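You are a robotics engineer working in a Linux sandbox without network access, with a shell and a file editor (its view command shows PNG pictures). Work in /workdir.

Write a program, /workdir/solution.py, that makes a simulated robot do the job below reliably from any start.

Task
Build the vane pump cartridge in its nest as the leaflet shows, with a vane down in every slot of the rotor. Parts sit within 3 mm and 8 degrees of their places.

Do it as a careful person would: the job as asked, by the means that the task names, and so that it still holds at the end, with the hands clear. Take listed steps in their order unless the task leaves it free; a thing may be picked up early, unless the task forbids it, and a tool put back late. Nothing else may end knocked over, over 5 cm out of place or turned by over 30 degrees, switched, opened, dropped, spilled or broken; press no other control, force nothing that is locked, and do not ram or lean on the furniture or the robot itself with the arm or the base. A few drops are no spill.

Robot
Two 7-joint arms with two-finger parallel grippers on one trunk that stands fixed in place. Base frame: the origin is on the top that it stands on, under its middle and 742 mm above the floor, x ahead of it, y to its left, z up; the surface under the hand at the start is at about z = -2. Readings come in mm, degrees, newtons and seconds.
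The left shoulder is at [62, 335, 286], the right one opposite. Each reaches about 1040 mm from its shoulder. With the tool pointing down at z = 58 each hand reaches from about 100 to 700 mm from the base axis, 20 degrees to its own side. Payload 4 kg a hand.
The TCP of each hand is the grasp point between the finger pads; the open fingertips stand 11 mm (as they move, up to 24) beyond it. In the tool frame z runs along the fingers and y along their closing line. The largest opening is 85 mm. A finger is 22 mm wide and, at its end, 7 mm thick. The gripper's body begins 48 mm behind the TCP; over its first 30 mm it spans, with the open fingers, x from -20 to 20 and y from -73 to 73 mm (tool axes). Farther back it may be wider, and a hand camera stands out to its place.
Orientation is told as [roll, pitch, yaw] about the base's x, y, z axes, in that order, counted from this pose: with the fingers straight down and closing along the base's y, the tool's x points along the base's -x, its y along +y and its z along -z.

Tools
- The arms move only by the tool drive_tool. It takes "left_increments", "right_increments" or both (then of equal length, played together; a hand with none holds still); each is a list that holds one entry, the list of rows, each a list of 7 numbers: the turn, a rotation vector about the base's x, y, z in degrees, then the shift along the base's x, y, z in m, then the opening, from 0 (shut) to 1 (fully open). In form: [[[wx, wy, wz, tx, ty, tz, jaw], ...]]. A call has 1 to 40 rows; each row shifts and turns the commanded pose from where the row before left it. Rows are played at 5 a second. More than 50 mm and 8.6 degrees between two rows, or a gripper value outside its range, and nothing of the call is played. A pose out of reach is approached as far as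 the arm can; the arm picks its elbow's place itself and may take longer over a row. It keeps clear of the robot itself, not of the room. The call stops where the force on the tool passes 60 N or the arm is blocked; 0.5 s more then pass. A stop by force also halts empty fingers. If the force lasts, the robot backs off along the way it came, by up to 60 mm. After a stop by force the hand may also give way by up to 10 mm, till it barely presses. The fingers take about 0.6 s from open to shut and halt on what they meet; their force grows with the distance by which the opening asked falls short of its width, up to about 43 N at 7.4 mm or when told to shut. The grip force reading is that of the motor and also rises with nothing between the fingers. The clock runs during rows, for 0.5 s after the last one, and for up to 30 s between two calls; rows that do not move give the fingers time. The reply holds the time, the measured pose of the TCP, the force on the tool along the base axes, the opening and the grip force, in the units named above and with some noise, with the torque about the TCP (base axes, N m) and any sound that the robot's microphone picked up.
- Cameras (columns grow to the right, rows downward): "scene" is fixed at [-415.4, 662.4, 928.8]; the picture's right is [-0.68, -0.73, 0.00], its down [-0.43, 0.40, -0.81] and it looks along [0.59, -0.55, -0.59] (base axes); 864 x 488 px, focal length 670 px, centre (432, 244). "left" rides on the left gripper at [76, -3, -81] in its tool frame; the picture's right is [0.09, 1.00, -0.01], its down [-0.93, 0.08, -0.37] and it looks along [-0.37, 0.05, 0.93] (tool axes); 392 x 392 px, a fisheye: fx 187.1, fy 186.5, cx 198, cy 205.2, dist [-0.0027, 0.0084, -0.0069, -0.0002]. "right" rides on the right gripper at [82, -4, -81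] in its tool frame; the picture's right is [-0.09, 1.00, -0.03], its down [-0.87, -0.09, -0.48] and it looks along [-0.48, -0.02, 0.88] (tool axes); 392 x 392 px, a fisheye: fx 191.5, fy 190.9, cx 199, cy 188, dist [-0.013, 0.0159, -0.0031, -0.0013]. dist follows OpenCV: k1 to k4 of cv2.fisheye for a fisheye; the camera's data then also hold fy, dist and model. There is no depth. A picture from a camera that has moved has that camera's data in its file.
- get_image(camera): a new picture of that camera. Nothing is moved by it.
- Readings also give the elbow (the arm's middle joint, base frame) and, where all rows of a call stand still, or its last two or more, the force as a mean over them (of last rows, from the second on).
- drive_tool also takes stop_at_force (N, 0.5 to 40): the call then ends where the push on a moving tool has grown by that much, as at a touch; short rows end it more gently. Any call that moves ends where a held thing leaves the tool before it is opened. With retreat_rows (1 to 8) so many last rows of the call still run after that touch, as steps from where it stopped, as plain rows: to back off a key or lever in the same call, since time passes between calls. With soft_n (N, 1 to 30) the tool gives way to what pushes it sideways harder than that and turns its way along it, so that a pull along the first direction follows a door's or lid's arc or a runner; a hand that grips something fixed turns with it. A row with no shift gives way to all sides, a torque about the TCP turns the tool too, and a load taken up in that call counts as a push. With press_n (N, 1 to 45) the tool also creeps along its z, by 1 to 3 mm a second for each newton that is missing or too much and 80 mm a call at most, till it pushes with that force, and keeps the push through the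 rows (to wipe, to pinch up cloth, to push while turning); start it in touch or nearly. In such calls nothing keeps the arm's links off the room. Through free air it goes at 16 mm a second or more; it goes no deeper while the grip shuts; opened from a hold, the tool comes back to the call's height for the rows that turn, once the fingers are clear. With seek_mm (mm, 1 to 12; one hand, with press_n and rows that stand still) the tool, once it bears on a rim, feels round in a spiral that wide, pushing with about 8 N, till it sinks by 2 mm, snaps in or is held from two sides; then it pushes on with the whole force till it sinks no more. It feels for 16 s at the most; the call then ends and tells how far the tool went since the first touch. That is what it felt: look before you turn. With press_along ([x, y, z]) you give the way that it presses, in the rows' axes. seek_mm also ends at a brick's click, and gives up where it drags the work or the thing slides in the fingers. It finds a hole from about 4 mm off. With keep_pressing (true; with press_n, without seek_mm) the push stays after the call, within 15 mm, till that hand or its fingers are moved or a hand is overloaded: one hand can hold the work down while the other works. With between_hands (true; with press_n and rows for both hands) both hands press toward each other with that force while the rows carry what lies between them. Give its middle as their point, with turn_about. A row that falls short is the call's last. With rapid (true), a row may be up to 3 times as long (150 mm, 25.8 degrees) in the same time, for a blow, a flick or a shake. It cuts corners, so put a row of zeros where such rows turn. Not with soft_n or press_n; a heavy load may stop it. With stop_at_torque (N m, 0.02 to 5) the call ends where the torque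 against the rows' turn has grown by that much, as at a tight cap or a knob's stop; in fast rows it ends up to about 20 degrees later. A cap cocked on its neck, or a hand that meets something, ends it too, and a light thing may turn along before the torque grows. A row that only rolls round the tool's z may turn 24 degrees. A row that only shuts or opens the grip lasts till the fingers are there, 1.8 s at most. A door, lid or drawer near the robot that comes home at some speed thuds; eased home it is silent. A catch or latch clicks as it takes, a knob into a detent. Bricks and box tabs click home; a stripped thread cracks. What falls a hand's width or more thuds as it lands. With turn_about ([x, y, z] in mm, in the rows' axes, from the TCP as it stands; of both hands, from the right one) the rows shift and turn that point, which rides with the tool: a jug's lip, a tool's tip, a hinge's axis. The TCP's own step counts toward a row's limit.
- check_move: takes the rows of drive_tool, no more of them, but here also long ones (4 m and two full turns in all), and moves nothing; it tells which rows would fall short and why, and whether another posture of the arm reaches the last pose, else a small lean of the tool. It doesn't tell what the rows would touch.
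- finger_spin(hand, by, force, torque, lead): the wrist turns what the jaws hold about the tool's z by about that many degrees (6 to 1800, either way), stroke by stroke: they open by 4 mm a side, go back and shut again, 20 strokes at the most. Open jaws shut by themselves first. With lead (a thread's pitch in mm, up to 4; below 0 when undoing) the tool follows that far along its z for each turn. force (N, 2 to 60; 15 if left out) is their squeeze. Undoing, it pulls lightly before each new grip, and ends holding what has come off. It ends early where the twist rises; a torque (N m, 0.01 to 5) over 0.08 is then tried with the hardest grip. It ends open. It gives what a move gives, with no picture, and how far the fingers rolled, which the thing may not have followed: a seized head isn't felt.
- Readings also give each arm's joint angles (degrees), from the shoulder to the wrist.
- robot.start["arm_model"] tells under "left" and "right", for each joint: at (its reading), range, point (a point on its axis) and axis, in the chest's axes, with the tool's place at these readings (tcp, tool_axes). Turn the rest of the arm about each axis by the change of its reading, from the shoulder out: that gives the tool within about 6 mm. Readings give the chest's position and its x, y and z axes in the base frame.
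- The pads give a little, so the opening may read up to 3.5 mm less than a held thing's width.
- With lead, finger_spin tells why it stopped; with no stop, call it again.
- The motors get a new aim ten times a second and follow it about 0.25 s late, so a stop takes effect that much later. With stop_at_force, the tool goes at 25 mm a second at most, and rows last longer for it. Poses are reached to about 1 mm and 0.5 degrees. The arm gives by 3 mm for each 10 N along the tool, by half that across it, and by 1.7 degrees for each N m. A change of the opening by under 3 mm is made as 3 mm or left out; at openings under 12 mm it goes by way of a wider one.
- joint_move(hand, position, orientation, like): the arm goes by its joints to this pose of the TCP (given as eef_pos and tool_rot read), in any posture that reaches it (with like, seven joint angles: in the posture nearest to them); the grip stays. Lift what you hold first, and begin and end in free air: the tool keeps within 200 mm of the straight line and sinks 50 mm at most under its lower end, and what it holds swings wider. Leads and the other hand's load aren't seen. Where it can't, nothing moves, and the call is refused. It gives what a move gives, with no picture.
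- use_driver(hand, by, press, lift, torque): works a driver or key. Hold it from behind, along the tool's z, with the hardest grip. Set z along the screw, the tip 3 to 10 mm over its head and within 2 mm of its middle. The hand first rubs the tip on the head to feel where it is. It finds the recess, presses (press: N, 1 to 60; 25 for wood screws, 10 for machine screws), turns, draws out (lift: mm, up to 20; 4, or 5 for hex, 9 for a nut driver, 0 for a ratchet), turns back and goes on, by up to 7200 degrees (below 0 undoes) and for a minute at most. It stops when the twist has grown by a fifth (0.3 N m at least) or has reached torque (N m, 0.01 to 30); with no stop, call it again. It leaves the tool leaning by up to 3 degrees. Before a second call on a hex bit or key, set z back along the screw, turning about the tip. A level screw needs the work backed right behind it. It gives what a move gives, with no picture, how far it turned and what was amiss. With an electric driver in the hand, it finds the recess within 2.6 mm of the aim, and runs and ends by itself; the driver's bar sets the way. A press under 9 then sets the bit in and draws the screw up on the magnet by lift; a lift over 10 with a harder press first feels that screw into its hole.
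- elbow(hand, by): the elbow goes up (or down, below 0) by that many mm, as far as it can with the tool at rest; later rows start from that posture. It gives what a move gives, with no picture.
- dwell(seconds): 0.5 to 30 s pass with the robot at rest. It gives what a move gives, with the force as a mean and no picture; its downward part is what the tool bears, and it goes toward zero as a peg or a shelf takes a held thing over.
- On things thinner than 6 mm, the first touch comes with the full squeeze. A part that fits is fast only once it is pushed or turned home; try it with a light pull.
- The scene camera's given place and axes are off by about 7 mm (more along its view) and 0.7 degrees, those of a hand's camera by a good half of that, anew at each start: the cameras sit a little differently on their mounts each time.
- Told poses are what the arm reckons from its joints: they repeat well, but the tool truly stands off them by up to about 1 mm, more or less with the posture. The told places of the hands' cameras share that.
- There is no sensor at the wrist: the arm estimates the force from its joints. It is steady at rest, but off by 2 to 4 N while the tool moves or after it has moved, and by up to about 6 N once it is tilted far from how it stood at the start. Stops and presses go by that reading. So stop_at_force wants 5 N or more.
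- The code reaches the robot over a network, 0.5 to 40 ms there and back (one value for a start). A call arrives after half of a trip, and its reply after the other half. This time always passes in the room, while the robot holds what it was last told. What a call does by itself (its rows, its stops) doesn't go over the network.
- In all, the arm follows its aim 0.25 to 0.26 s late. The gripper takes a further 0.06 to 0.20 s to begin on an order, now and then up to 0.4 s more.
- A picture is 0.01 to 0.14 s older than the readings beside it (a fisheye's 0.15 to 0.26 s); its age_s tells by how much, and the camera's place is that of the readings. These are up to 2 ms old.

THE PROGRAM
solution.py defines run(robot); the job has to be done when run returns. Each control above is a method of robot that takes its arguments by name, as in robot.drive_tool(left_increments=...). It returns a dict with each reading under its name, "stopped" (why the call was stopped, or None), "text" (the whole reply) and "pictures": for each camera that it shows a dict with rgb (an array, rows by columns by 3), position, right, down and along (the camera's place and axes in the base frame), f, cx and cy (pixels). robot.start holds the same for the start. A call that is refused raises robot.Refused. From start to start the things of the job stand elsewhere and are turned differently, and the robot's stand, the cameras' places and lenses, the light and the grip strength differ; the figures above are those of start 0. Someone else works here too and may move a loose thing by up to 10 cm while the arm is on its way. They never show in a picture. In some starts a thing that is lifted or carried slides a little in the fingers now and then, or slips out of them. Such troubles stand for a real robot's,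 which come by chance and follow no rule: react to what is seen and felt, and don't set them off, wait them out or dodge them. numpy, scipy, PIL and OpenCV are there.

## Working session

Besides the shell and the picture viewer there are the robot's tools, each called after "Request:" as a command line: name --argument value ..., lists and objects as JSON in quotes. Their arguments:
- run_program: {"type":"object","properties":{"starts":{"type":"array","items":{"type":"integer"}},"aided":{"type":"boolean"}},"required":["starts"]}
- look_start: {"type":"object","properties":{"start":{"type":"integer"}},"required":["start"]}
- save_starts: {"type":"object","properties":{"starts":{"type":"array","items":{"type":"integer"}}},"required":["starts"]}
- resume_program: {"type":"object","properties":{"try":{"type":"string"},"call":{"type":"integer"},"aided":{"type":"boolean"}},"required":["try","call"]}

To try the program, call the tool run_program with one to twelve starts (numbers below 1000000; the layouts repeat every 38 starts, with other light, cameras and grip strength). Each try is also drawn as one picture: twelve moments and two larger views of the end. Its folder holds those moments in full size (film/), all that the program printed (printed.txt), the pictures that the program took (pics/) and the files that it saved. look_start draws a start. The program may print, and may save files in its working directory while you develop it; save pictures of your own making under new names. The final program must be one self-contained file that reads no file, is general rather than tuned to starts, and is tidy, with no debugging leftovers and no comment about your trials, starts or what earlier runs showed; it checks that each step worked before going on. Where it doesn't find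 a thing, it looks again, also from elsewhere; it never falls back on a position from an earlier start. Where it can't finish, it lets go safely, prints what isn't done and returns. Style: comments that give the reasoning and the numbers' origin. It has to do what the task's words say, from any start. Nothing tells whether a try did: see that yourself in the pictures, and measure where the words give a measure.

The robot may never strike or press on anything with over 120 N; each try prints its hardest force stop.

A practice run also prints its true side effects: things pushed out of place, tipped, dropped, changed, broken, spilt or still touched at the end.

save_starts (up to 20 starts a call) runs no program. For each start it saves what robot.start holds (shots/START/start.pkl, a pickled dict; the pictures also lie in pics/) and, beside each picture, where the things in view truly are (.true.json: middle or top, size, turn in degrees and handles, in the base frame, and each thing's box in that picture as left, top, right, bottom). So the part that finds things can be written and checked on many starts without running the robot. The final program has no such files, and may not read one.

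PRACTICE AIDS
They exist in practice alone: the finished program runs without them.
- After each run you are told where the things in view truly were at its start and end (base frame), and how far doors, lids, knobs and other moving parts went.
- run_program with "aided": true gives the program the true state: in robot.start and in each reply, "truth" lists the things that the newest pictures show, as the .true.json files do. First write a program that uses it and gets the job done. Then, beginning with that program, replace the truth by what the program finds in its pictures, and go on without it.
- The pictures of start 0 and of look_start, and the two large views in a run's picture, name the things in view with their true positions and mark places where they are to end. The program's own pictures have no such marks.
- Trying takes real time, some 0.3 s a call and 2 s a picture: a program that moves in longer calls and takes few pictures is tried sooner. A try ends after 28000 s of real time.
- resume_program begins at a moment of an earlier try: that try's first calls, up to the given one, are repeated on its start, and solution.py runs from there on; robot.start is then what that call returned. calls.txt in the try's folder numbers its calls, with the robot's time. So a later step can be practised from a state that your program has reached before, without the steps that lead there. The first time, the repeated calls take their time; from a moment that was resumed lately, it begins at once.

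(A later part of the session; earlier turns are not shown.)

```bash
cd /workdir && cat src/p1_geom.py src/p2_models.py src/p3_find.py
```

```text
import contextlib
import itertools
from collections import namedtuple
from operator import itemgetter

import cv2
import numpy as np
from scipy import ndimage
from scipy.spatial.transform import Rotation

UP = np.array([0.0, 0.0, 1.0])
first_of, last_of = itemgetter(0), itemgetter(-1)


# ---------------------------------------------------------------------------
# Poses (4 x 4 matrices, mm) and small helpers; angles are in degrees
# ---------------------------------------------------------------------------

def pose(place=(0, 0, 0), axes=None):
    matrix = np.eye(4)
    matrix[:3, 3] = place
    if axes is not None:
        matrix[:3, :3] = axes
    return matrix


def turn(vector):
    return cv2.Rodrigues(np.radians(np.asarray(vector, float)))[0]


def turn_vector(axes):
    return Rotation.from_matrix(axes).as_rotvec(degrees=True)


def flat_pose(place, yaw=0.0):
    return pose(place, turn([0, 0, yaw]))


def inverse(matrix):
    return pose(-matrix[:3, :3].T @ matrix[:3, 3], matrix[:3, :3].T)


def apply(matrix, points):
    return np.asarray(points, float) @ matrix[:3, :3].T + matrix[:3, 3]


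def nudged(matrix, step):
    """The pose shifted by step[:3] and turned by step[3:6], in its own axes."""
    return matrix @ pose(step[:3], turn(step[3:6]))


def shifted(matrix, shift):
    return pose(shift) @ matrix


def yaw_of(matrix):
    return np.degrees(np.arctan2(matrix[1, 0] - matrix[0, 1], matrix[0, 0] + matrix[1, 1]))


def tilt_of(matrix):
    return np.degrees(np.arccos(np.clip(matrix[2, 2], -1, 1)))


def wrap(angle, period=360.0):
    return (angle + period / 2) % period - period / 2


def heading(angle):
    angle = np.radians(angle)
    return np.stack([np.cos(angle), np.sin(angle), np.zeros_like(angle)], -1)


def length(vectors):
    return np.sqrt(np.einsum("...i,...i", vectors, vectors))


def unit(vectors):
    return vectors / (length(vectors)[..., None] + 1e-12)


def grid(xs, ys, z=0.0):
    x, y = np.meshgrid(xs, ys)
    return np.stack([x, y, np.full(x.shape, float(z))], -1)


def box_hides(eye, points, low, high):
    """Which points an axis-parallel box hides from the eye."""
    ray = points - eye
    ray = np.where(np.abs(ray) < 1e-9, 1e-9, ray)
    a, b = (np.asarray(low) - eye) / ray, (np.asarray(high) - eye) / ray
    enter, leave = np.minimum(a, b).max(-1), np.maximum(a, b).min(-1)
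    return (enter < leave) & (enter < 1) & (leave > 0)


def post_hides(eye, points, x, y, radius, foot, top):
    """Which points an upright cylinder hides from an eye above it."""
    ray = eye - points
    rise = np.maximum(ray[..., 2], 1e-6)
    first = np.maximum((foot - points[..., 2]) / rise, 0)
    last = (top - points[..., 2]) / rise
    to_axis = np.array([x, y]) - points[..., :2]
    nearest = (to_axis * ray[..., :2]).sum(-1) / ((ray[..., :2] ** 2).sum(-1) + 1e-9)
    nearest = np.clip(nearest, first, last)
    return (last > 1e-4) & (length(to_axis - nearest[..., None] * ray[..., :2]) < radius)


def fingertip(opening):
    """How far the fingertips stand beyond the TCP.

    They swing on a 57 mm parallelogram: 24 mm when shut, 11 mm when open.
    """
    sine = opening / 2 / 57.15 - 0.101
    return 24.0 + 57.15 * (np.sqrt(1 - sine ** 2) - 0.9949)


# ---------------------------------------------------------------------------
# Pictures
# ---------------------------------------------------------------------------

def camera_pose(picture):
    axes = np.stack([picture[name] for name in ("right", "down", "along")], 1)
    u, _, vt = np.linalg.svd(axes)
    return pose(picture["position"], u @ vt)


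class View:
    """A picture with its lens and its place. `arm` carries the camera, if any."""

    def __init__(self, picture, arm=None):
        self.smooth = cv2.GaussianBlur(np.asarray(picture["rgb"], np.float32), (0, 0), 0.6)
        self.focal = np.array([picture["f"], picture.get("fy", picture["f"])])
        self.centre = np.array([picture["cx"], picture["cy"]])
        self.dist = picture["dist"] if picture.get("model") == "fisheye" else None
        self.told = camera_pose(picture)
        self.arm = arm
        self.fields = {}
        if arm is not None:
            self.tool = self.told @ inverse(arm.told_mount)
            self.opening = arm.opening

    @property
    def camera(self):
        return self.told if self.arm is None else self.tool @ self.arm.mount

    def pixels(self, local):
        """Pixels of points given in the camera's own axes."""
        if self.dist is None:
            return self.centre + self.focal * local[..., :2] / np.maximum(local[..., 2:], 1.0)
        off_axis = length(local[..., :2]) + 1e-9
        angle = np.arctan2(off_axis, local[..., 2])
        square = np.minimum(angle * angle, 2.0)
        k = self.dist
        bent = angle * (1 + square * (k[0] + square * (k[1] + square * (k[2] + square * k[3]))))
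        return self.centre + self.focal * local[..., :2] * (bent / off_axis)[..., None]

    def project(self, points):
        return self.pixels(apply(inverse(self.camera), points))

    def shows(self, points, mind_gripper=True):
        """Which points lie in the picture and not behind the camera's own gripper."""
        pixels = self.project(points)
        size = np.array(self.smooth.shape[1::-1])
        seen = ((pixels > 3) & (pixels < size - 4)).all(-1)
        if self.dist is not None:  # the fisheye's disc ends about 1.1 rad off its axis
            seen &= length((pixels - self.centre) / self.focal) < 1.04
        if self.arm is not None and mind_gripper:
            eye, local = self.arm.mount[:3, 3], apply(inverse(self.tool), points)
            half, tip = self.opening / 2, fingertip(self.opening)
            seen &= ~box_hides(eye, local, (-22, -75, -150), (22, 75, tip - 36))
            for side in ((1, 1, 1), (1, -1, 1)):
                seen &= ~box_hides(eye * side, local * side,
                                   (-12, half - 1, -60), (12, half + 9, tip + 1.5))
                seen &= ~box_hides(eye * side, local * side,
                                   (-12, half + 5, -60), (12, half + 17, tip - 6))
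        return seen

    def colours(self, points):
        return lookup(self.smooth, self.project(points))

    def edge_match(self, points, along, blur):
        """From -1 to 1: how well the picture shows edges through the points along `along`."""
        if blur not in self.fields:
            self.fields[blur] = cv2.GaussianBlur(edge_field(self.smooth), (0, 0), blur)
        pixels = self.project(points)
        x, y = np.moveaxis(unit(self.project(points + 0.1 * along) - pixels), -1, 0)
        field = lookup(self.fields[blur], pixels, cv2.INTER_LINEAR)
        return field[..., 0] * (y * y - x * x) - field[..., 1] * 2 * x * y


def edge_field(rgb):
    """The gradient's direction as a doubled angle, so that both signs count alike.

    Its length levels off, so that a faint edge counts nearly as much as a stark one.
    """
    dx, dy = (cv2.Scharr(rgb, cv2.CV_32F, *order) / 32 for order in ((1, 0), (0, 1)))
    field = np.stack([(dx * dx - dy * dy).mean(-1), (2 * dx * dy).mean(-1)], -1)
    strength = np.sqrt(length(field))[..., None]
    return field / (strength * strength + 6 * strength + 6)


def lookup(image, pixels, how=cv2.INTER_CUBIC):
    """The image's values at any array of pixel positions."""
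    flat = pixels.reshape(-1, 2).astype(np.float32)
    count = len(flat)
    flat = np.concatenate([flat, np.zeros((1024 - count % 1024, 2), np.float32)])
    values = cv2.remap(image, flat.reshape(-1, 1024, 2), None, how)
    return values.reshape(len(flat), -1)[:count].reshape(pixels.shape[:-1] + image.shape[2:])


# ---------------------------------------------------------------------------
# Edge models and how they are fitted to pictures
# ---------------------------------------------------------------------------

class Edges:
    """Sample points on a thing's edges, in its own frame.

    across: the direction across the edge, in the face that it bounds.
    wall:   from the edge to the other end of the wall below it.
    sign:   +1 where the picture gets lighter along `across`, -1 darker, 0 either.
    posts:  upright cylinders (x, y, radius, foot, top) that may hide samples.
    boxes:  likewise, boxes (low corner, high corner).
    """

    def __init__(self, points, along, across, wall=0.0, sign=0, posts=(), boxes=()):
        self.points = np.asarray(points, float)
        self.along = np.broadcast_to(along, self.points.shape)
        self.across = np.broadcast_to(across, self.points.shape)
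        self.wall = np.broadcast_to(wall, len(self.points))
        self.sign = np.broadcast_to(sign, len(self.points))
        self.posts, self.boxes = list(posts), list(boxes)

    @staticmethod
    def join(pieces, scale=1.0, posts=(), boxes=()):
        def all_of(name):
            return np.concatenate([getattr(piece, name) for piece in pieces])
        return Edges(all_of("points") * scale, all_of("along"), all_of("across"),
                     all_of("wall") * scale, all_of("sign"),
                     [np.multiply(post, scale) for post in posts],
                     [np.multiply(box, scale) for box in boxes])


def arc(x, y, z, radius, count, span=(0, 360), hole=False, **more):
    angles = span[0] + (span[1] - span[0]) * (np.arange(count) + 0.5) / count
    out = heading(angles)
    return Edges((x, y, z) + radius * out, heading(angles + 90), -out if hole else out, **more)


def line(start, end, across, count, **more):
    start, end = np.asarray(start, float), np.asarray(end, float)
    share = (np.arange(count)[:, None] + 0.5) / count
    return Edges(start + share * (end - start), unit(end - start), np.asarray(across, float), **more)


def visible_samples(view, edges, place, mind_gripper=True):
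    """Samples that show as clean edges: (indices, pixels, pixel normals)."""
    eye = apply(inverse(place), view.camera[:3, 3])
    points = apply(place, edges.points)
    seen = view.shows(points, mind_gripper)
    for post in edges.posts:
        seen &= ~post_hides(eye, edges.points, *post)
    for box in edges.boxes:
        seen &= ~box_hides(eye, edges.points, *box)
    pixels = view.project(points)
    along = unit(view.project(apply(place, edges.points + 0.1 * edges.along)) - pixels)
    normals = along[:, ::-1] * (1, -1)
    across = view.project(apply(place, edges.points + 0.1 * edges.across)) - pixels
    normals *= np.where((normals * across).sum(-1) < 0, -1, 1)[:, None]
    # A wall that shows as a sliver blurs into the edge above it and shifts it.
    foot = view.project(apply(place, edges.points - edges.wall[:, None] * UP))
    sliver = ((foot - pixels) * normals).sum(-1)
    seen &= (sliver < 0.5) | (sliver > 3.0)
    index = np.flatnonzero(seen)
    return index, pixels[index], normals[index]


def edge_profiles(view, pixels, normals, sign, offsets):
    """Colour gradient (grey levels a pixel) at offsets along each normal."""
    step = offsets[1] - offsets[0]
    stations = np.append(offsets - step / 2, offsets[-1] + step / 2)
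    spots = pixels[:, None] + stations[:, None] * normals[:, None]
    along = normals[:, None, ::-1] * (1, -1)
    colours = sum(lookup(view.smooth, spots + k * along) for k in (-1, 0, 1)) / 3
    change = np.diff(colours, axis=1) / step
    strength = length(change) / np.sqrt(3)
    return np.where(sign[:, None] * change.sum(-1) < 0, 0, strength)


class Matches:
    """Where a picture shows the edges that a model expects within `reach` pixels."""

    def __init__(self, view, edges, place, reach, mind_gripper=True):
        index, pixels, normals = visible_samples(view, edges, place, mind_gripper)
        offsets = np.arange(-reach - 0.5, reach + 0.51, 0.5)
        strength = edge_profiles(view, pixels, normals, edges.sign[index], offsets)
        inner = strength[:, 1:-1]
        peaks = (inner >= strength[:, :-2]) & (inner > strength[:, 2:])
        merit = peaks * inner * np.exp(-0.5 * (offsets[1:-1] / reach) ** 2)
        rows, best = np.arange(len(index)), merit.argmax(1)
        before, at, after = (strength[rows, best + k] for k in range(3))
        vertex = 0.5 * (before - after) / np.minimum(before - 2 * at + after, -1e-6)
        offset = offsets[best + 1] + 0.5 * np.clip(vertex, -0.5, 0.5)
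        found = peaks[rows, best] & (at > 2.5)  # grain alone gives 1 to 2 levels a pixel
        self.view, self.expected = view, len(index)
        self.index, self.normals = index[found], normals[found]
        self.pixels = (pixels + offset[:, None] * normals)[found]
        self.weight = np.minimum(at[found] / 10, 1)

    def misses(self, in_camera, points):
        """Pixels by which the model, at this pose in the camera's axes, misses the edges."""
        pixels = self.view.pixels(apply(in_camera, points[self.index]))
        return ((pixels - self.pixels) * self.normals).sum(-1)


EDGE_NOISE = 0.3  # pixels


def solve(misses, weight, values, spread, tolerance, rounds=3):
    """Robust Gauss-Newton steps. `spread` is how far each value may stray from zero."""
    values, spread = np.array(values, float), np.asarray(spread, float)
    free = np.flatnonzero(spread > 0)
    now = misses(values)
    steps = np.minimum(spread, 1.0) * 1e-3
    slopes = np.stack([(misses(values + steps[k] * (np.arange(len(values)) == k)) - now) / steps[k]
                       for k in free], 1)
    for _ in range(rounds):
        trust = weight / (1 + (now / tolerance) ** 2) ** 2 / EDGE_NOISE ** 2
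        normal = slopes.T @ (slopes * trust[:, None]) + np.diag(spread[free] ** -2)
        pull = slopes.T @ (trust * now) + values[free] / spread[free] ** 2
        values[free] -= np.linalg.solve(normal, pull)
        now = misses(values)
    return values, now


def fit_pose(views, edges, start, spread, reaches=(5, 3, 2, 1.5), in_hand=False):
    """Fit a model to pictures: (pose, share of its visible edges that were found).

    With in_hand the pose is in the tool's frame, else in the base frame.
    """
    step, share = np.zeros(6), 0.0
    frames = [view.tool if in_hand else np.eye(4) for view in views]
    lenses = [inverse(view.camera) @ frame for view, frame in zip(views, frames)]
    for reach in reaches:
        place = nudged(start, step)
        found = [Matches(view, edges, frame @ place, reach) for view, frame in zip(views, frames)]
        weight = np.concatenate([m.weight for m in found])
        if len(weight) < 8:
            return place, 0.0

        def misses(trial):
            moved = nudged(start, trial)
            return np.concatenate([m.misses(lens @ moved, edges.points)
                                   for m, lens in zip(found, lenses)])

        step, left = solve(misses, weight, step, spread, 0.6 * reach)
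        share = (np.abs(left) < 0.7).sum() / sum(m.expected for m in found)
    return nudged(start, step), share


def match_scores(view, edges, start, steps, blur, mind_gripper=True):
    """The mean edge match of a model at the start pose nudged by each of the steps."""
< truncated lines 361-421 >
...   score += cv2.filter2D(image, -1, (rows.T * (own * weight)) @ columns,
                                      borderType=cv2.BORDER_CONSTANT)
    return scores.max(0) / len(edges.points), np.asarray(yaws)[scores.argmax(0)]


# ---------------------------------------------------------------------------
# The kit. Sizes are measured from pictures, for a kit of scale 1 (board 600 mm
# long); the scale is found anew each time. The nest's frame has its origin on
# the board under the shaft, x through the dowels toward the vane racks and y
# toward the leaflet. A round part's origin is the middle of its underside.
# ---------------------------------------------------------------------------

BOARD_THICK = 12
NEST_HALF, NEST_TOP = (50, 43), 10
BOLTS = [(x, y) for x in (-42, 42) for y in (-35, 35)]
RADIUS = 29                       # base plate, cam ring and top plate
PLATE_TOP, ROTOR_TOP = 16, 40     # rotor and ring stand on the base plate
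PART_HEIGHT, PUMP_TOP = 24, 64
DOWEL_AT, DOWEL_RADIUS, DOWEL_TOP = 24.8, 1.9, 50
SHAFT_RADIUS, SHAFT_TOP = 4.2, 56
ROTOR_RADIUS, HUB_RADIUS, FLANGE_TOP = 19.8, 13.5, 12
SLOT_ANGLES = 22.5 + 45 * np.arange(8)
SLOT_ROOT, SLOT_HALF = 9.0, 1.67
VANE = np.array([10.15, 2.6, 23.6])   # its frame has the origin in its middle
RACKS = [(177.5, 0), (177.5, -80)]
RACK_HALF, RACK_TOP = (85.6, 13.1), 7.3
RACK_SLOTS = [(x, y) for _, y in RACKS for x in (110, 155, 200, 245)]

# A fallen vane's size, with x along its length and z up, and what it may come to rest
# on: (middle, half size, height) of the cartridge, the nest, the racks, the board and the table.
FLAT, ON_EDGE = VANE[[2, 0, 1]], VANE[[2, 1, 0]]
NEST, BOARD = ((0, 0), NEST_HALF, NEST_TOP), ((0, -45), (300, 140), 0)
TABLE = ((0, -45), (370, 210), -BOARD_THICK)
LEDGES = [((0, 0), (RADIUS, RADIUS), ROTOR_TOP), NEST, *((rack, RACK_HALF, RACK_TOP) for rack in RACKS),
          BOARD, TABLE]
LABEL = ((0, -164), (75, 10), 0)

# Shaft and dowels, with a margin for blur, as they hide what lies behind them.
PINS = [(0, 0, 7.5, PLATE_TOP, SHAFT_TOP + 1)] + [
    (x, 0, 3.5, PLATE_TOP, DOWEL_TOP + 1) for x in (-DOWEL_AT, DOWEL_AT)]
BOLT_HEADS = [(x, y, 4.6, 11, 15) for x, y in BOLTS]


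def bore_radius(angle):
    """The cam ring's bore is oval, and narrowest toward the dowels."""
    return 21.52 - 1.17 * np.cos(np.radians(2 * angle))


def bolt_pieces():
    return [arc(x, y, 10.8, 5.25, 12, sign=-1) for x, y in BOLTS]


def port_pieces():
    """The four dark kidney ports of the base plate."""
    pieces = []
    for middle in (45, 135, 225, 315):
        for side in (1, -1):
            pieces.append(arc(0, 0, PLATE_TOP, 16.95 + side * 1.73, 6,
                              (middle - 16, middle + 16), sign=side))
            x, y, _ = 16.95 * heading(middle + side * 16.2)
            end = middle + side * 106.2
            pieces.append(arc(x, y, PLATE_TOP, 1.73, 3, (end - 50, end + 50), sign=1))
    return pieces


def rotor_pieces(z):
    pieces = []
    for angle in SLOT_ANGLES:
        out, aside = heading(angle), heading(angle + 90)
        for side in (1, -1):
            flank = side * SLOT_HALF * aside + z * UP
            pieces.append(line(flank + 10.5 * out, flank + 18 * out, -side * aside, 5))
        root = SLOT_ROOT * out + z * UP
        pieces.append(line(root - 0.6 * aside, root + 0.6 * aside, out, 2))
    return pieces


def nest_edges(scale):
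    return Edges.join(bolt_pieces() + port_pieces(), scale, PINS + BOLT_HEADS)


def bolt_edges(scale):
    """What shows of the nest, however far the cartridge is built."""
    return Edges.join(bolt_pieces(), scale, [(0, 0, RADIUS + 1, NEST_TOP, SHAFT_TOP)] + BOLT_HEADS)


def rotor_edges(scale):
    pieces = rotor_pieces(PART_HEIGHT)
    for angle in np.arange(0.0, 360, 45):
        pieces.append(arc(0, 0, PART_HEIGHT, 19.3, 5, (angle - 15, angle + 15), wall=PART_HEIGHT))
    for angle in np.arange(0.0, 360, 90):
        middle, aside = 4.78 * heading(angle) + PART_HEIGHT * UP, 3.5 * heading(angle + 90)
        pieces.append(line(middle - aside, middle + aside, -heading(angle), 6, sign=-1))
    return Edges.join(pieces, scale)


def ring_edges(scale):
    angles = np.arange(0, 360, 7.5)
    bore = Edges(heading(angles) * bore_radius(angles)[:, None] + PART_HEIGHT * UP,
                 heading(angles + 90), -heading(angles), wall=PART_HEIGHT)
    holes = [arc(x, 0, PART_HEIGHT, 2.0, 12, hole=True, sign=-1) for x in (-DOWEL_AT, DOWEL_AT)]
    return Edges.join([arc(0, 0, PART_HEIGHT, 28.74, 60, wall=PART_HEIGHT), bore] + holes, scale)


def cover_edges(scale):
    holes = [arc(x, 0, FLANGE_TOP, 2.2, 12, hole=True, sign=-1) for x in (-DOWEL_AT, DOWEL_AT)]
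    rim = arc(0, 0, FLANGE_TOP, 28.65, 60, wall=FLANGE_TOP)
    bore = arc(0, 0, PART_HEIGHT, 4.65, 20, hole=True, sign=-1)
    hub = (0, 0, HUB_RADIUS + 1, FLANGE_TOP, PART_HEIGHT - 0.1)
    return Edges.join([rim, bore] + holes, scale, [hub])


def block_edges(size, scale, hidden_foot=0.0):
    """The top and the upright edges of a block; its origin is in its middle."""
    half = np.asarray(size) / 2
    corners = [half * (x, y, 1) for x, y in ((1, 1), (-1, 1), (-1, -1), (1, -1))]
    pieces = []
    for corner, after in zip(corners, corners[1:] + corners[:1]):
        inset = 0.6 * unit(after - corner)
        count = int(np.clip(length(after - corner) / 1.6, 3, 10))
        pieces.append(line(corner + inset, after - inset, unit((corner + after) * (1, 1, 0)), count))
        if size[2] - hidden_foot > 5:
            foot = corner - (size[2] - hidden_foot) * UP
            pieces.append(line(foot, corner - UP, unit(corner * (1, 1, 0)), 6))
    return Edges.join(pieces, scale, boxes=[(0.05 - half, half - 0.05)])


def finger_edges(opening):
    """The outline of the finger pads and of their grey backing, in the tool's frame."""
    if opening < 0.5:
        opening = -1.9  # shut on nothing, the pads press into each other
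    lines = [((11.12, 2.5, -3.4), (11.12, 5.5, -3.4), (0, 0, 1), 4, 0),
             ((11.12, 6.7, -34), (11.12, 6.7, -15), (0, 1, 0), 10, -1),
             ((7.08, 13.41, -31), (7.08, 13.41, -15), (0, 1, 0), 10, 1)]
    if opening > 30:  # the pads' inner faces show
        lines += [((-10.84, 0.14, -33), (-10.84, 0.14, -6), (-1, 0, 0), 10, 1),
                  ((-7, 0.14, 0), (7, 0.14, 0), (0, 0, 1), 8, 1),
                  ((11.12, 1.5, -34), (11.12, 1.5, -6), (0, 1, 0), 12, 1)]
    if opening < 60:
        lines.append(((7.08, 8.5, -6.58), (7.08, 10.5, -6.58), (0, 0, 1), 2, 1))
    tip = np.array([0, opening / 2, fingertip(opening)])
    return Edges.join([line((tip + start) * side, (tip + end) * side, np.multiply(across, side),
                            count, sign=sign)
                       for start, end, across, count, sign in lines
                       for side in ((1, 1, 1), (1, -1, 1))])


def vane_edges(size, scale):
    """A rack may hide its foot."""
    return block_edges(size, scale, hidden_foot=RACK_TOP + 1)


def over(ledge, points, margin=0.0):
    """Which points of the nest's frame lie over the ledge."""
    return (np.abs(points[..., :2] - ledge[0]) < np.add(ledge[1], margin)).all(-1)


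# symmetry: the turn after which it looks the same; radius, face: of its widest face from above;
# width, depth: where it is gripped; meets, seat: its underside's height at the pins and at home.
Part = namedtuple("Part", "name edges symmetry radius face bronze width depth meets seat")
ROTOR = Part("rotor", rotor_edges, 90, ROTOR_RADIUS, PART_HEIGHT, False,
             2 * ROTOR_RADIUS, 15, SHAFT_TOP, PLATE_TOP)
RING = Part("cam ring", ring_edges, 180, RADIUS, PART_HEIGHT, False,
            2 * RADIUS, 15, DOWEL_TOP, PLATE_TOP)
COVER = Part("top port plate", cover_edges, 180, RADIUS, FLANGE_TOP, True,
             2 * HUB_RADIUS, 9, SHAFT_TOP, ROTOR_TOP)
PARTS = [ROTOR, RING, COVER]


# ---------------------------------------------------------------------------
# Finding things
# ---------------------------------------------------------------------------

def warmth(colours):
    """Red against blue, whatever the light: about -0.4 on the board, 0.8 on bronze."""
    colours = np.maximum(colours, 0) + 8
    return np.log(colours[..., 0] / colours[..., 2])


def lightness(colours):
    return np.log(np.maximum(colours, 0).mean(-1) + 8)


def peaks(score, apart, count, least):
    """(row, column) of the highest local maxima."""
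    tops = np.argwhere((score == ndimage.maximum_filter(score, apart)) & (score > least))
    return sorted(map(tuple, tops), key=lambda top: -score[top])[:count]


def spot_nest(view):
    """The nest by its colours: (score up to 1, pose, scale).

    It is a bronze disc on a grey block with four light bolts, on a blue board,
    with two white racks on one side. The board's top is within 10 mm of z = 8.
    """
    floor = grid(np.arange(60, 950, 3.0), np.arange(-900, 900, 3.0), 22)
    warm = np.where(view.shows(floor), np.clip(warmth(view.colours(floor)), -0.3, 0.6), 0)
    discs = ndimage.gaussian_filter(warm, 5) - ndimage.gaussian_filter(warm, 14)
    around = heading(np.arange(0, 360, 30.0))
    corners = np.array([(x, y, 0) for x in (-1, 1) for y in (-1, 1)])
    along_racks = np.arange(98, 260, 22.5)
    patches = dict(
        plate=22 * around + PLATE_TOP * UP,
        block=np.concatenate([corners * (x, y, 0) for x, y in ((43, 10), (43, 23), (29, 36), (10, 37))])
        + NEST_TOP * UP,
        bolts=corners * (42, 35, 0) + 13 * UP,
        beside=np.concatenate([corners * (x, y, 0) for x, y in ((66, 10), (66, 40), (45, 58), (15, 58))]),
        racks=grid(along_racks, [-88, -72, -8, 8], RACK_TOP).reshape(-1, 3),
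        lanes=grid(along_racks, [-115, -40, 38]).reshape(-1, 3),
        board=grid(np.arange(-240, 241, 60), [-130, -70, 70]).reshape(-1, 3))

    def scores(trials):
        """Trials are rows of x, y, yaw and scale."""
        turns = Rotation.from_rotvec(trials[:, 2:3] * UP, degrees=True).as_matrix()
        origins = np.c_[trials[:, :2], np.full(len(trials), 8.0)]
        seen = {name: view.colours(points @ turns.transpose(0, 2, 1) * trials[:, 3, None, None]
                                   + origins[:, None])
                for name, points in patches.items()}

        def excess(measure, first, second, plenty):
            base = np.median(measure(seen[second]), axis=1, keepdims=True)
            return np.tanh((measure(seen[first]) - base) / plenty).mean(1)

        return np.mean([excess(warmth, "plate", "block", 0.3), excess(warmth, "block", "beside", 0.15),
                        excess(lightness, "bolts", "block", 0.4), excess(lightness, "racks", "lanes", 0.3),
                        -excess(warmth, "board", "block", 0.15)], 0)

    best = (0.0, None, 1.0)
    for row, column in peaks(discs, 15, 5, 0.1):
        trial = np.array([*floor[row, column, :2], 0, 1])
        for steps in (((-4, 0, 4), (-4, 0, 4), np.arange(0, 360, 5), (-0.08, 0, 0.08)),
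                      ((-2, 0, 2), (-2, 0, 2), np.arange(-4, 5, 2), np.arange(-0.06, 0.07, 0.03)),
                      ((-1, 0, 1), (-1, 0, 1), (-1, 0, 1), (-0.015, 0, 0.015))):
            trials = trial + np.array(list(itertools.product(*steps)))
            score = scores(trials)
            trial = trials[score.argmax()]
        if score.max() > best[0]:
            best = (score.max(), flat_pose((*trial[:2], 8), trial[2]), trial[3])
    return best


def locate_bolts(view, nest, scale):
    """The nest's pose by its bolts, within a hand's width of where it was: (pose, share of edges found)."""
    edges, spread, span = bolt_edges(scale), [3, 3, 0, 0, 0, 3], np.arange(-170, 171, 1.2)
    place, share = fit_pose([view], edges, nest, spread, (3, 2, 1.5))
    if share < 0.7:
        score, yaw = scan([view], edges, nest, span, span, np.arange(-24, 25, 1.5), 1.0)
        row, column = np.unravel_index(score.argmax(), score.shape)
        start = nest @ flat_pose((span[column], span[row], 0), yaw[row, column])
        return max((place, share), fit_pose([view], edges, start, spread, (2, 1.5)), key=last_of)
    return place, share


def seat_camera(arm, views):
    """Roughly correct where the hand camera sits, from where it sees its own fingers."""
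    arm.mount = arm.told_mount
    aside, ahead = np.arange(-10, 10.1, 1.25), np.arange(-20, 20.1, 2)
    shifts = np.array(list(itertools.product(aside, aside, ahead))) @ arm.told_mount[:3, :3].T
    steps = np.c_[-shifts, np.zeros_like(shifts)]
    scores = sum(match_scores(view, finger_edges(view.opening), view.tool, steps, 1.0, False)
                 for view in views)
    arm.mount = shifted(arm.told_mount, shifts[scores.argmax()])


def calibrate(arm, views, nest, scale):
    """Fit the camera's seat, the nest's pose and the kit's scale to several views of the nest.

    The fingers tell where the camera sits, the steps between the views how it is
    turned and how far away, and so how large, the nest is. `nest` and `scale` need
    to be right only as the first view sees them.
    Returns (nest, scale, share of the nest's edges found).
    """
    eye, still = views[0].camera[:3, 3], np.zeros((1, 6))

    def at_depth(factor):
        return pose(eye + factor * (nest[:3, 3] - eye), nest[:3, :3]), scale * factor

    def agreement(factor):
        place, size = at_depth(factor)
        return sum(match_scores(view, nest_edges(size), place, still, 1.0)[0] for view in views)

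    nest, scale = at_depth(max(np.arange(0.85, 1.15, 0.01), key=agreement))
    fingers = [finger_edges(view.opening) for view in views]
    unit_points = nest_edges(1.0).points

    def state(values):
        return nudged(arm.told_mount, values[:6]), nudged(nest, values[6:12]), scale + values[12] / 100

    values = np.zeros(13)
    values[:3] = apply(inverse(arm.told_mount), arm.mount[:3, 3])
    spread = [4, 4, 8, 0.4, 0.4, 0.4, 5, 5, 5, 0.1, 0.1, 3, 5]
    for reach in (4, 3, 2, 2, 1.5, 1.5):
        arm.mount, place, size = state(values)
        on_nest = [Matches(view, nest_edges(size), place, reach) for view in views]
        on_fingers = [Matches(view, edges, view.tool, min(reach, 2.5), False)
                      for view, edges in zip(views, fingers)]

        def misses(trial):
            mount, place, size = state(trial)
            return np.concatenate(
                [m.misses(inverse(m.view.tool @ mount) @ place, unit_points * size) for m in on_nest]
                + [m.misses(inverse(mount), edges.points) for m, edges in zip(on_fingers, fingers)])

        weight = np.concatenate([m.weight for m in on_nest + on_fingers])
        values, left = solve(misses, weight, values, spread, 0.6 * reach)
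    arm.mount, place, size = state(values)
    hits = np.abs(left) < 0.7
    split = sum(len(m.weight) for m in on_nest)
    share = min(hits[:split].sum() / max(1, sum(m.expected for m in on_nest)),
                hits[split:].sum() / max(1, sum(m.expected for m in on_fingers)))
    return flat_pose(place[:3, 3], yaw_of(place)), size, share
```

```bash
cd /workdir && sed -n 358,423p src/p1_geom.py; cat src/p4_parts.py src/p5_arm.py
```

```text
def match_scores(view, edges, start, steps, blur, mind_gripper=True):
    """The mean edge match of a model at the start pose nudged by each of the steps."""
    index = visible_samples(view, edges, start, mind_gripper)[0]
    if len(index) < 4:
        return np.zeros(len(steps))
    turns = Rotation.from_rotvec(steps[:, 3:], degrees=True).as_matrix().transpose(0, 2, 1)
    points = apply(start, edges.points[index] @ turns + steps[:, None, :3])
    along = edges.along[index] @ turns @ start[:3, :3].T
    return view.edge_match(points, along, blur).mean(-1)


def search_pose(views, edges, start, spread, blurs):
    """Narrow down on the best matching pose by sampling: (pose, mean score).

    Unlike fit_pose it is not caught by the wrong one of two close, parallel edges.
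    """
    random = np.random.default_rng(0)
    middle, scatter = edges.points.mean(0), np.diag(np.square(spread, dtype=float))
    for blur in blurs:
        draws = random.multivariate_normal(np.zeros(6), scatter, 400)
        steps = draws.copy()  # turn about the middle of the edges, not about the origin
        steps[:, :3] += middle - Rotation.from_rotvec(draws[:, 3:], degrees=True).apply(middle)
        scores = np.mean([match_scores(view, edges, start, steps, blur) for view in views], 0)
        best = np.argsort(-scores)[:24]
        start = nudged(start, steps[best[:6]].mean(0))
        scatter = np.cov(draws[best].T) + 0.05 * scatter
    return start, scores[best[:6]].mean()


def scan(views, edges, frame, xs, ys, yaws, blur, steepest=50.0):
    """Match an upright model at each place of a grid in `frame` and at each yaw.

    Edges at the model's own heights add up over the views; others smear out. A view
    counts where it looks down at most `steepest` degrees off the vertical.
    Returns the best score and the best yaw for each place.
    """
    upright = edges.along[:, 2] ** 2 > 0.5
    layers = sorted(set(zip(edges.points[:, 2].round(3), upright)))
    diagonals = heading(np.array([0.0, 45.0])) @ frame[:3, :3].T
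    maps = []
    for z, stands in layers:
        points = apply(frame, grid(xs, ys, z))
        ways = UP[None] if stands else diagonals
        total, count = np.zeros((len(ways), len(ys), len(xs))), np.full((len(ys), len(xs)), 0.5)
        for view in views:
            ray = view.camera[:3, 3] - points
            near = length(ray[..., :2]) < ray[..., 2] * np.tan(np.radians(steepest))
            near[near] = view.shows(points[near])
            total[:, near] += view.edge_match(points[near], ways[:, None], blur)
            count += near
        maps.append((total / count).astype(np.float32))
    pitch = xs[1] - xs[0]
    half = int(length(edges.points[:, :2]).max() / pitch) + 2
    cells = np.arange(-half, half + 1)
    scores = np.zeros((len(yaws), len(ys), len(xs)))
    for score, yaw in zip(scores, yaws):
        points, along = edges.points @ turn(yaw * UP).T, edges.along @ turn(yaw * UP).T
        columns, rows = (np.maximum(1 - np.abs(points[:, [k]] / pitch - cells), 0) for k in (0, 1))
        doubled = [along[:, 0] ** 2 - along[:, 1] ** 2, 2 * along[:, 0] * along[:, 1]]
        for (z, stands), layer in zip(layers, maps):
            own = (points[:, 2].round(3) == z) & (upright == stands)
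            for image, weight in zip(layer, [1.0] if stands else doubled):
                score += cv2.filter2D(image, -1, (rows.T * (own * weight)) @ columns,
                                      borderType=cv2.BORDER_CONSTANT)
    return scores.max(0) / len(edges.points), np.asarray(yaws)[scores.argmax(0)]


def ledge_grid(ledge, low, high, scale, pitch):
    """Grid lines over a piece of the ledge, with room for a thing that juts over its rim."""
    middle, half = np.array(ledge[:2]) * scale
    return [np.arange(max(low[k], middle[k] - half[k] - 15), min(high[k], middle[k] + half[k] + 15), pitch)
            for k in (0, 1)]


def is_bronze(view, place, part, scale):
    """Whether the face is much warmer in colour than what lies round it."""
    around = heading(np.arange(0, 360, 20.0)) * part.radius
    face, beside = (warmth(view.colours(apply(place, (size * around + part.face * UP) * scale)))
                    for size in (0.87, 1.5))
    return np.median(face) > 0.35 + 0.3 * np.median(beside)


def spot_part(view, part, nest, scale):
    """Where one view suggests that a round part stands: (score, pose), the best first."""
    eye = apply(inverse(nest), view.camera[:3, 3])
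    xs, ys = ledge_grid(TABLE, eye - 1.2 * eye[2], eye + 1.2 * eye[2], scale, 1.5)
    yaws = np.arange(0, 45, 7.5) if part is ROTOR else np.arange(0, 180, 30.0)
    score, yaw = scan([view], part.edges(scale), nest, xs, ys, yaws, 0.7)
    found = []
    for row, column in peaks(score, 21, 5, 0.13):  # bare board and table stay under 0.1
        place = nest @ flat_pose((xs[column], ys[row], 0), yaw[row, column])
        if np.hypot(xs[column], ys[row]) > RADIUS and is_bronze(view, place, part, scale) == part.bronze:
            found.append((score[row, column], place))
    return found


def measure_part(views, part, guess, heights, scale):
    """A round part's pose from close views, the first from above: (pose, share of edges found).

    It lies at about one of the heights, maybe tilted.
    """
    edges, span = part.edges(scale), np.arange(-60.0, 61)
    near = length(grid(span, span)) < 28
    starts = []
    for z in heights:
        frame = flat_pose((*guess[:2], z))
        score, yaw = scan(views[:1], edges, frame, span, span, np.arange(12) * part.symmetry / 12, 1.0)
        row, column = np.unravel_index((score * near).argmax(), score.shape)
        starts.append((score[row, column], frame @ flat_pose((span[column], span[row], 0), yaw[row, column])))
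    place = max(starts, key=first_of)[1]
    place, _ = search_pose(views, edges, place, [1.5, 1.5, 6, 12, 12, 0], (3, 2.5, 2, 1.5, 1.2, 1, 0.7))
    place, _ = fit_pose(views, edges, place, [2, 2, 2, 3, 3, 0], (3, 2))
    steps = np.outer(np.arange(0, part.symmetry, 2.0), np.eye(6)[5])
    scores = sum(match_scores(view, edges, place, steps, 0.7) for view in views)
    fits = [fit_pose(views, edges, nudged(place, steps[k]), [3, 3, 3, 4, 4, 4], (3, 2, 1.5))
            for k, in peaks(scores, 7, 4, -np.inf)]
    return max(fits, key=last_of)


# merit: over 1 for a true vane that is seen from close by; size: VANE, FLAT or ON_EDGE.
Vane = namedtuple("Vane", "merit size place")


def glint(views, place, scale):
    """How much lighter a vane's top is than its face, which mirrors the ground.

    It is 0.1 or more on a vane, and about zero where edges line up by chance.
    """
    top = np.linspace((-3.5, 0, VANE[2] / 2), (3.5, 0, VANE[2] / 2), 7)
    steps = []
    for view in views:
        side = unit(apply(inverse(place), view.camera[:3, 3]))[1]
        if abs(side) > 0.2:
            face = top + (np.sign(side) * VANE[1] / 2, 0, -4)
            light, dark = lightness(view.colours(apply(place, np.array([top, face]) * scale)))
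            steps.append(np.percentile(light - dark, 30))
    return np.mean(steps) if steps else 0.0


def distinctness(views, size, place, scale):
    """From 0 to 1: how far a vane's top is of one colour and stands out on all four sides."""
    half = size / 2
    normals = heading(np.arange(0.0, 360, 90))[:, None]
    spans = np.linspace(-1, 1, 7)[:, None] * normals[..., [1, 0, 2]]
    inside = (normals + spans) * np.maximum(half - 1.6, 0) + half[2] * UP
    points = np.array([inside * (0.5, 0.3, 1), inside]
                      + [inside + normals * (np.minimum(half, 1.6) + out) for out in (0.3, 1.5)])
    marks = []
    for view in views:
        colours = np.log(np.maximum(view.colours(apply(place, points * scale)), 0) + 8)
        steps = colours[1] - colours[2:]
        # A narrow top is lighter than the faces below it; flat on a white rack it may be the darker.
        steps = (length(steps) if size is FLAT else steps.sum(-1) / np.sqrt(3)).max(0)
        mottle = colours[:2].mean(-1).std()
        weakest = np.percentile(steps, 35, axis=1).min()
        marks.append(np.tanh(weakest / (mottle + 0.06)) / (1 + (mottle / 0.18) ** 4))
    return max(np.mean(marks), 0)


def views_onto(views, place):
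    """The views that look down onto the place at 50 degrees off the vertical or less."""
    return [view for view in views if unit(view.camera[:3, 3] - place[:3, 3])[2] > 0.6 and view.shows(place[:3, 3])]


def search_area(views, nest, scale, ledge, allowed):
    """(frame, xs, ys, mask) for the part of the ledge under the views where a vane may be."""
    eyes = apply(inverse(nest), [view.camera[:3, 3] for view in views])
    xs, ys = ledge_grid(ledge, eyes.min(0) - 100, eyes.max(0) + 100, scale, 1.0)
    frame, spots = shifted(nest, ledge[2] * scale * UP), grid(xs, ys) / scale
    mask = allowed(apply(frame, spots * scale)) & over(ledge, spots)
    if ledge[2] < ROTOR_TOP:  # nothing lies under the cartridge, the nest or the board
        mask &= length(spots) > RADIUS
    if ledge[2] < NEST_TOP:
        mask &= ~over(BOARD if ledge[2] < 0 else NEST, spots)
    columns, rows = (ndimage.binary_fill_holes(ndimage.maximum_filter1d(mask.any(k), 45)) for k in (0, 1))
    return frame, xs[columns], ys[rows], mask[rows][:, columns]


def standing_vanes(views, nest, scale, allowed, count):
    """Vanes as they come: upright on the board, most of them in a rack."""
    frame, xs, ys, mask = search_area(views, nest, scale, BOARD, allowed)
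    mask &= ~over(NEST, grid(xs, ys) / scale, 10) & ~over(LABEL, grid(xs, ys) / scale, 4)
    if not mask.any():
        return
    frame, edges = shifted(frame, VANE[2] / 2 * scale * UP), vane_edges(VANE, scale)
    score, yaw = scan(views, edges, frame, xs, ys, np.arange(0, 180, 15.0), 0.7)
    # The long edges of the racks and of the board leave streaks; a vane leaves a dot.
    score -= np.maximum(ndimage.grey_opening(score, (1, 19)), ndimage.grey_opening(score, (25, 1)))
    for row, column in peaks(score * mask, 17, count, 0.06):
        place = frame @ flat_pose((xs[column], ys[row], 0), yaw[row, column])
        if near := views_onto(views, place):
            place, _ = search_pose(near, edges, place, [1.2, 1.2, 0.6, 7, 1, 8], (1.5, 1, 0.7, 0.5, 0.5, 0.5))
            merit = score[row, column] + 0.4 * np.clip(glint(near, place, scale), -0.1, 0.15)
            yield Vane(merit / 0.12, VANE, place)


def stray_vanes(views, nest, scale, allowed, count):
    """Vanes that have come to rest anywhere, on any of their faces."""
    def merit(score, near, size, place):
        on_label = over(LABEL, apply(inverse(nest), place[:3, 3]) / scale, -3)  # its print looks alike
        return score * distinctness(near, size, place, scale) / (0.5 if on_label else 0.3)

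    rough = []
    for ledge in LEDGES:
        frame, xs, ys, mask = search_area(views, nest, scale, ledge, allowed)
        for size in (FLAT, ON_EDGE, VANE) if mask.any() else ():
            raised = shifted(frame, size[2] / 2 * scale * UP)
            score, yaw = scan(views, vane_edges(size, scale), raised, xs, ys, np.arange(0, 180, 7.5), 0.7)
            for row, column in peaks(score * mask, 7, 300, 0.15):
                place = raised @ flat_pose((xs[column], ys[row], 0), yaw[row, column])
                if near := views_onto(views, place):
                    rough.append((merit(score[row, column], near, size, place), size, place, near))
    for _, size, place, near in sorted(rough, key=first_of, reverse=True)[:count + 4]:
        edges, blurs = vane_edges(size, scale), (1.5, 1, 0.7, 0.5, 0.5)
        place, score = search_pose(near, edges, place, [1, 1, 1.5, 0, 0, 4], blurs)
        # Its tilt is hard to see, so it counts as level unless it matches much better leaning.
        leaning = search_pose(near, edges, place, [1, 1, 1.5, 10, 10, 4], blurs)
        if leaning[1] > score + 0.09:
            place, score = leaning
        yield Vane(merit(score, near, size, place), size, place)


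def find_vanes(finders, *details):
    """What the finders make of (views, nest, scale, allowed, count), the clearest vane first.

    allowed(points) tells where one may be.
    """
    found = sorted((vane for finder in finders for vane in finder(*details)), key=first_of, reverse=True)
    # A vane also passes, less clearly, for one at another height or on another face.
    return [vane for k, vane in enumerate(found)
            if all(length((vane.place - better.place)[:2, 3]) > 9 for better in found[:k])]


def measure_rotor(view, nest, scale):
    """The nest's frame, moved with the rotor, which has some play on its shaft."""
    edges = Edges.join(rotor_pieces(ROTOR_TOP), scale, PINS)
    return fit_pose([view], edges, nest, [1, 1, 0, 0, 0, 3], (3, 2, 1.5))[0]


def slot_contrast(view, rotor, angle, scale):
    """How much lighter a slot is than the rotor beside it: dark when empty, light with a vane down."""
    band = grid(np.arange(14, 18.1), (-4.2, -3.4, -0.5, 0, 0.5, 3.4, 4.2), ROTOR_TOP) * scale
    across = np.median(lightness(view.colours(apply(rotor @ flat_pose(0, angle), band))), axis=1)
    return np.median([0, across[2:5].mean() - across[:2].mean(), across[2:5].mean() - across[5:].mean()])


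# ---------------------------------------------------------------------------
# An arm with its gripper and camera
# ---------------------------------------------------------------------------

DOWN = np.diag([-1.0, 1.0, -1.0])  # the tool's axes at zero roll, pitch and yaw
WIDE = 85.0                        # the largest opening
CAMERA_OUT = 78.0                  # how far the camera stands out along the tool's x
REACH = (255.0, 728.0)             # wrist from shoulder, short of the elbow's stops
EASY_REACH = 695.0                 # so far the arm still arches well over the leaflet
UPPER_ARM, FOREARM = 421.0, 314.0  # from the arm's model
WRIST_BACK = 310.0                 # from the TCP back to the wrist
WRIST_TURN = 145.0                 # the last joint's range, less a margin for the posture
PARK_HEIGHT = 360.0                # well above the leaflet


class Setback(Exception):
    """A step went wrong; it may be tried again after a fresh look."""


class OutOfReach(Setback):
    """A move fell short of its end."""


def hand_pose(place, yaw):
    return pose(place, turn([0, 0, yaw]) @ DOWN)


def hand_yaw(tool):
    return yaw_of(tool[:3, :3] @ DOWN)


def lean_of(tool):
    return tilt_of(tool[:3, :3] @ DOWN)


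def pitch_of(tool):
    """The lean about the closing line, positive with the camera on top."""
    return np.degrees(np.arcsin(tool[2, 0]))


def steps_between(start, end, pace, at_least=1):
    """Poses on the straight way to `end`, at most `pace` mm and 8.4 degrees apart."""
    shift = end[:3, 3] - start[:3, 3]
    swing = turn_vector(end[:3, :3] @ start[:3, :3].T)
    count = int(np.ceil(max(length(shift) / pace, length(swing) / 8.4, at_least, 1)))
    return [pose(start[:3, 3] + shift * k / count, turn(swing * k / count) @ start[:3, :3])
            for k in range(1, count + 1)]


def clearance(tool, opening, points, load=0.0):
    """The least distance from the hand to the points. A load hangs so far below the fingertips.

    The boxes (pads, their backing, links, body, camera) reach up without end, so
    what is clear at a pose is clear on the way down to it.
    """
    half, tip = opening / 2, fingertip(opening)
    boxes = np.array([(-11, 11, half, half + 7, tip + load), (-11, 11, half, half + 14, tip - 6.5),
                      (-20, 20, half, half + 33, tip - 34), (-45, 45, 0, 75, -48), (0, 110, 0, 50, -60)])
    x, y, z = apply(inverse(tool), points).T[..., None]
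    gaps = np.stack([np.maximum(boxes[:, 0] - x, x - boxes[:, 1]),
                     np.maximum(boxes[:, 2] - abs(y), abs(y) - boxes[:, 3]), z - boxes[:, 4]], -1)
    return (length(np.maximum(gaps, 0)) + np.minimum(gaps.max(-1), 0)).min()


class Arm:
    """`aim` is the commanded pose of the tool, `tool` the measured one."""

    def __init__(self, robot, side):
        self.robot, self.side = robot, side
        self.shoulder = np.array([62.0, 335.0 if side == "left" else -335.0, 286.0])
        self.read(robot.start)
        self.aim, self.jaw = self.tool, WIDE
        self.told_mount = inverse(self.tool) @ camera_pose(robot.start["pictures"][side])
        self.mount = self.told_mount
        self.nest = None  # the nest's pose as this arm reckons it
        self.barred = []  # places of the wrist that turned out to be out of reach

    def read(self, reply):
        angles = Rotation.from_euler("xyz", reply[self.side + "_tool_rot"], degrees=True)
        self.tool = pose(reply[self.side + "_eef_pos"], angles.as_matrix() @ DOWN)
        self.opening = reply[self.side + "_opening"]
        self.elbow = np.array(reply[self.side + "_elbow"])
        self.joints = reply[self.side + "_joint angles"]
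        self.force = np.array(reply[self.side + "_wrist_force"])  #DEV

    def bearing(self, place):
        x, y = place[:2] - self.shoulder[:2]
        return np.degrees(np.arctan2(y, x))

    def wrist_turn(self, tool):
        """The last joint's angle, roughly: zero with the camera away from the shoulder."""
        return wrap(hand_yaw(tool) - 180 - self.bearing(tool[:3, 3]))

    def wrist(self, tool):
        """From the shoulder to the wrist."""
        return apply(tool, (0, 0, -WRIST_BACK)) - self.shoulder

    def room_inward(self, tool):
        """By how much the wrist keeps off the robot's trunk, and off the other, parked arm."""
        x, y, z = self.shoulder + self.wrist(tool)
        across = -y * np.sign(self.shoulder[1])
        return np.array([x - 160 - 0.25 * across, np.clip(805 - z, 215, 310) - across])

    def wrist_bend(self, tool):
        """How far the tool points under the line of the forearm, with the elbow up."""
        wrist = self.wrist(tool)
        cosine = (wrist @ wrist + FOREARM ** 2 - UPPER_ARM ** 2) / (2 * FOREARM * length(wrist))
        under = turn((np.degrees(np.arccos(np.clip(cosine, -1, 1))) + 90) * unit(np.cross(UP, wrist))) @ unit(wrist)
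        return np.degrees(np.arcsin(np.clip(under @ tool[:3, 2], -1, 1)))

    def slack(self, tool):
        """By how much (mm or degrees) a pose lies inside the arm's reach."""
        wrist = self.wrist(tool)
        farthest = REACH[1] if wrist[2] > 0 else EASY_REACH
        slacks = [length(wrist) - REACH[0], farthest - length(wrist), *self.room_inward(tool),
                  WRIST_TURN - abs(self.wrist_turn(tool)), *(length(wrist - bar) - 40 for bar in self.barred)]
        if lean_of(tool) > 30:  # the wrist is not to swing through straight
            slacks.append(3 * self.wrist_bend(tool))
        return min(slacks)

    @property
    def flipped(self):
        """Whether the shoulder or the wrist has swung through straight; joint stops are near then."""
        return min(self.joints[1], self.joints[5]) < -15

    def within_reach(self, tool, farthest=REACH[1]):
        """The pose, shifted level into the arm's reach if need be."""
        ahead, outward = np.maximum(-self.room_inward(tool), 0)
        tool = shifted(tool, (ahead, outward * np.sign(self.shoulder[1]), 0))
        wrist = self.wrist(tool)
        limits = np.sqrt(np.maximum(np.square((REACH[0], farthest)) - wrist[2] ** 2, 180 ** 2))
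        out = wrist * (1, 1, 0)
        return shifted(tool, unit(out) * np.clip(length(out), *limits) - out)

    @property
    def held_up(self):
        """How far the tool stays above its aim. The arm gives 1 mm for about 3 N."""
        return self.tool[2, 3] - self.aim[2, 3]

    def play(self, path, hold=0, **options):
        """Go through the poses, one a row. Returns why the robot stopped early, if it did."""
        # The robot rounds each row to 0.1 mm; on that grid the errors don't add up.
        path = [pose(tool[:3, 3].round(1), tool[:3, :3]) for tool in [self.aim, *path]]
        path += [path[-1]] * hold
        for first in range(0, len(path) - 1, 40):
            leg = path[first:first + 41]
            rows = [[*turn_vector(b[:3, :3] @ a[:3, :3].T), *(b[:3, 3] - a[:3, 3]) / 1000, self.jaw / WIDE]
                    for a, b in zip(leg, leg[1:])]
            reply = self.robot.drive_tool(**{self.side + "_increments": [np.array(rows).tolist()]},
                                          **options)
            self.read(reply)
            # A stop, or a row that falls short, leaves the robot's own aim where the tool is.
            short = "out of reach" in reply["text"] or length((self.tool - leg[-1])[:3, 3]) > 15
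            if reply["stopped"] or short:
                self.aim = self.tool
                if reply["stopped"]:
                    return reply["stopped"]
                self.barred.append(self.wrist(leg[-1]))
                raise OutOfReach(f"the {self.side} arm does not get there")
            self.aim = leg[-1]
        return None

    def move(self, *targets, pace=40.0, hold=0):
        """Go straight through free air to each target in turn."""
        path = [self.aim]
        for target in targets:
            path += steps_between(path[-1], target, pace)
        stopped = self.play(path[1:], hold)
        if stopped:
            raise Setback(f"the {self.side} arm was stopped: {stopped}")

    def settle(self):
        """At rest in free air the tool is at its aim, unless stops have upset the count of the steps."""
        target, off = self.aim, inverse(self.aim) @ self.tool
        if length(off[:3, 3]) > 2.2 or length(turn_vector(off[:3, :3])) > 1.5:
            note('settle', show(off))
            self.aim = self.tool
            self.move(target, hold=2)

    def way(self, target, height):
        """Poses that lead to the target by way of at least this height.

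        The way bends to stay in reach, and the wrist turns through its middle.
        """
        start, end = (shifted(tool, max(0, height - tool[2, 3]) * UP) for tool in (self.aim, target))
        swing = (self.wrist_turn(end) - self.wrist_turn(start)
                 + wrap(self.bearing(end[:3, 3]) - self.bearing(start[:3, 3])))
        unswung = pose(end[:3, 3], turn(-swing * UP) @ end[:3, :3])
        across = steps_between(start, unswung, 36, at_least=abs(swing) / 7.5)
        across = [pose(tool[:3, 3], turn(swing * (k + 1) / len(across) * UP) @ tool[:3, :3])
                  for k, tool in enumerate(across)]
        poses = steps_between(self.aim, start, 36) + across + steps_between(end, target, 36)
        return [self.within_reach(tool) for tool in poses]

    def ease(self):
        """Stop pressing down, but stay in touch."""
        if self.held_up > 1:
            self.move(shifted(self.aim, (self.held_up - 0.5) * UP))

    def set_jaw(self, opening):
        self.jaw = opening
        self.play([], hold=1)

    def holds(self, width):
        """The pads give, so a thing reads up to 3.5 mm thinner than it is."""
        return self.jaw == 0 and max(width - 4, 0.4) < self.opening < width + 4

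    def raise_elbow(self):
        """Left to itself the elbow sinks to one side, toward the leaflet's top."""
        line_of_arm = unit(self.wrist(self.tool))
        aside = (self.elbow - self.shoulder) @ unit(np.cross(UP, line_of_arm))
        if self.elbow[2] < 500 and abs(aside) > 45:
            self.read(self.robot.elbow(hand=self.side, by=150))
            note('elbow', self.elbow, aside, (inverse(self.aim) @ self.tool)[:3, 3])

    def park(self):
        """Go up and in front of the own shoulder, elbow up and the wrist mid-range."""
        bearing = 15 * np.sign(self.shoulder[1])
        home = hand_pose(self.shoulder * (1, 1, 0) + 430 * heading(bearing) + PARK_HEIGHT * UP,
                         180 + bearing)
        above = shifted(self.aim, (PARK_HEIGHT - self.aim[2, 3]) * UP)
        with contextlib.suppress(OutOfReach):  # the move by the joints does the rest
            self.move(*self.way(above if self.nest is None else home, PARK_HEIGHT))
        self.read(self.robot.joint_move(hand=self.side, position=home[:3, 3].tolist(),
                                        orientation=[0, 0, hand_yaw(home)],
                                        like=[-15, 17, 0, 77, 0, 86, 0]))
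        self.aim = home

    def look(self):
        return View(self.robot.get_image(camera=self.side)["pictures"][self.side], self)
```

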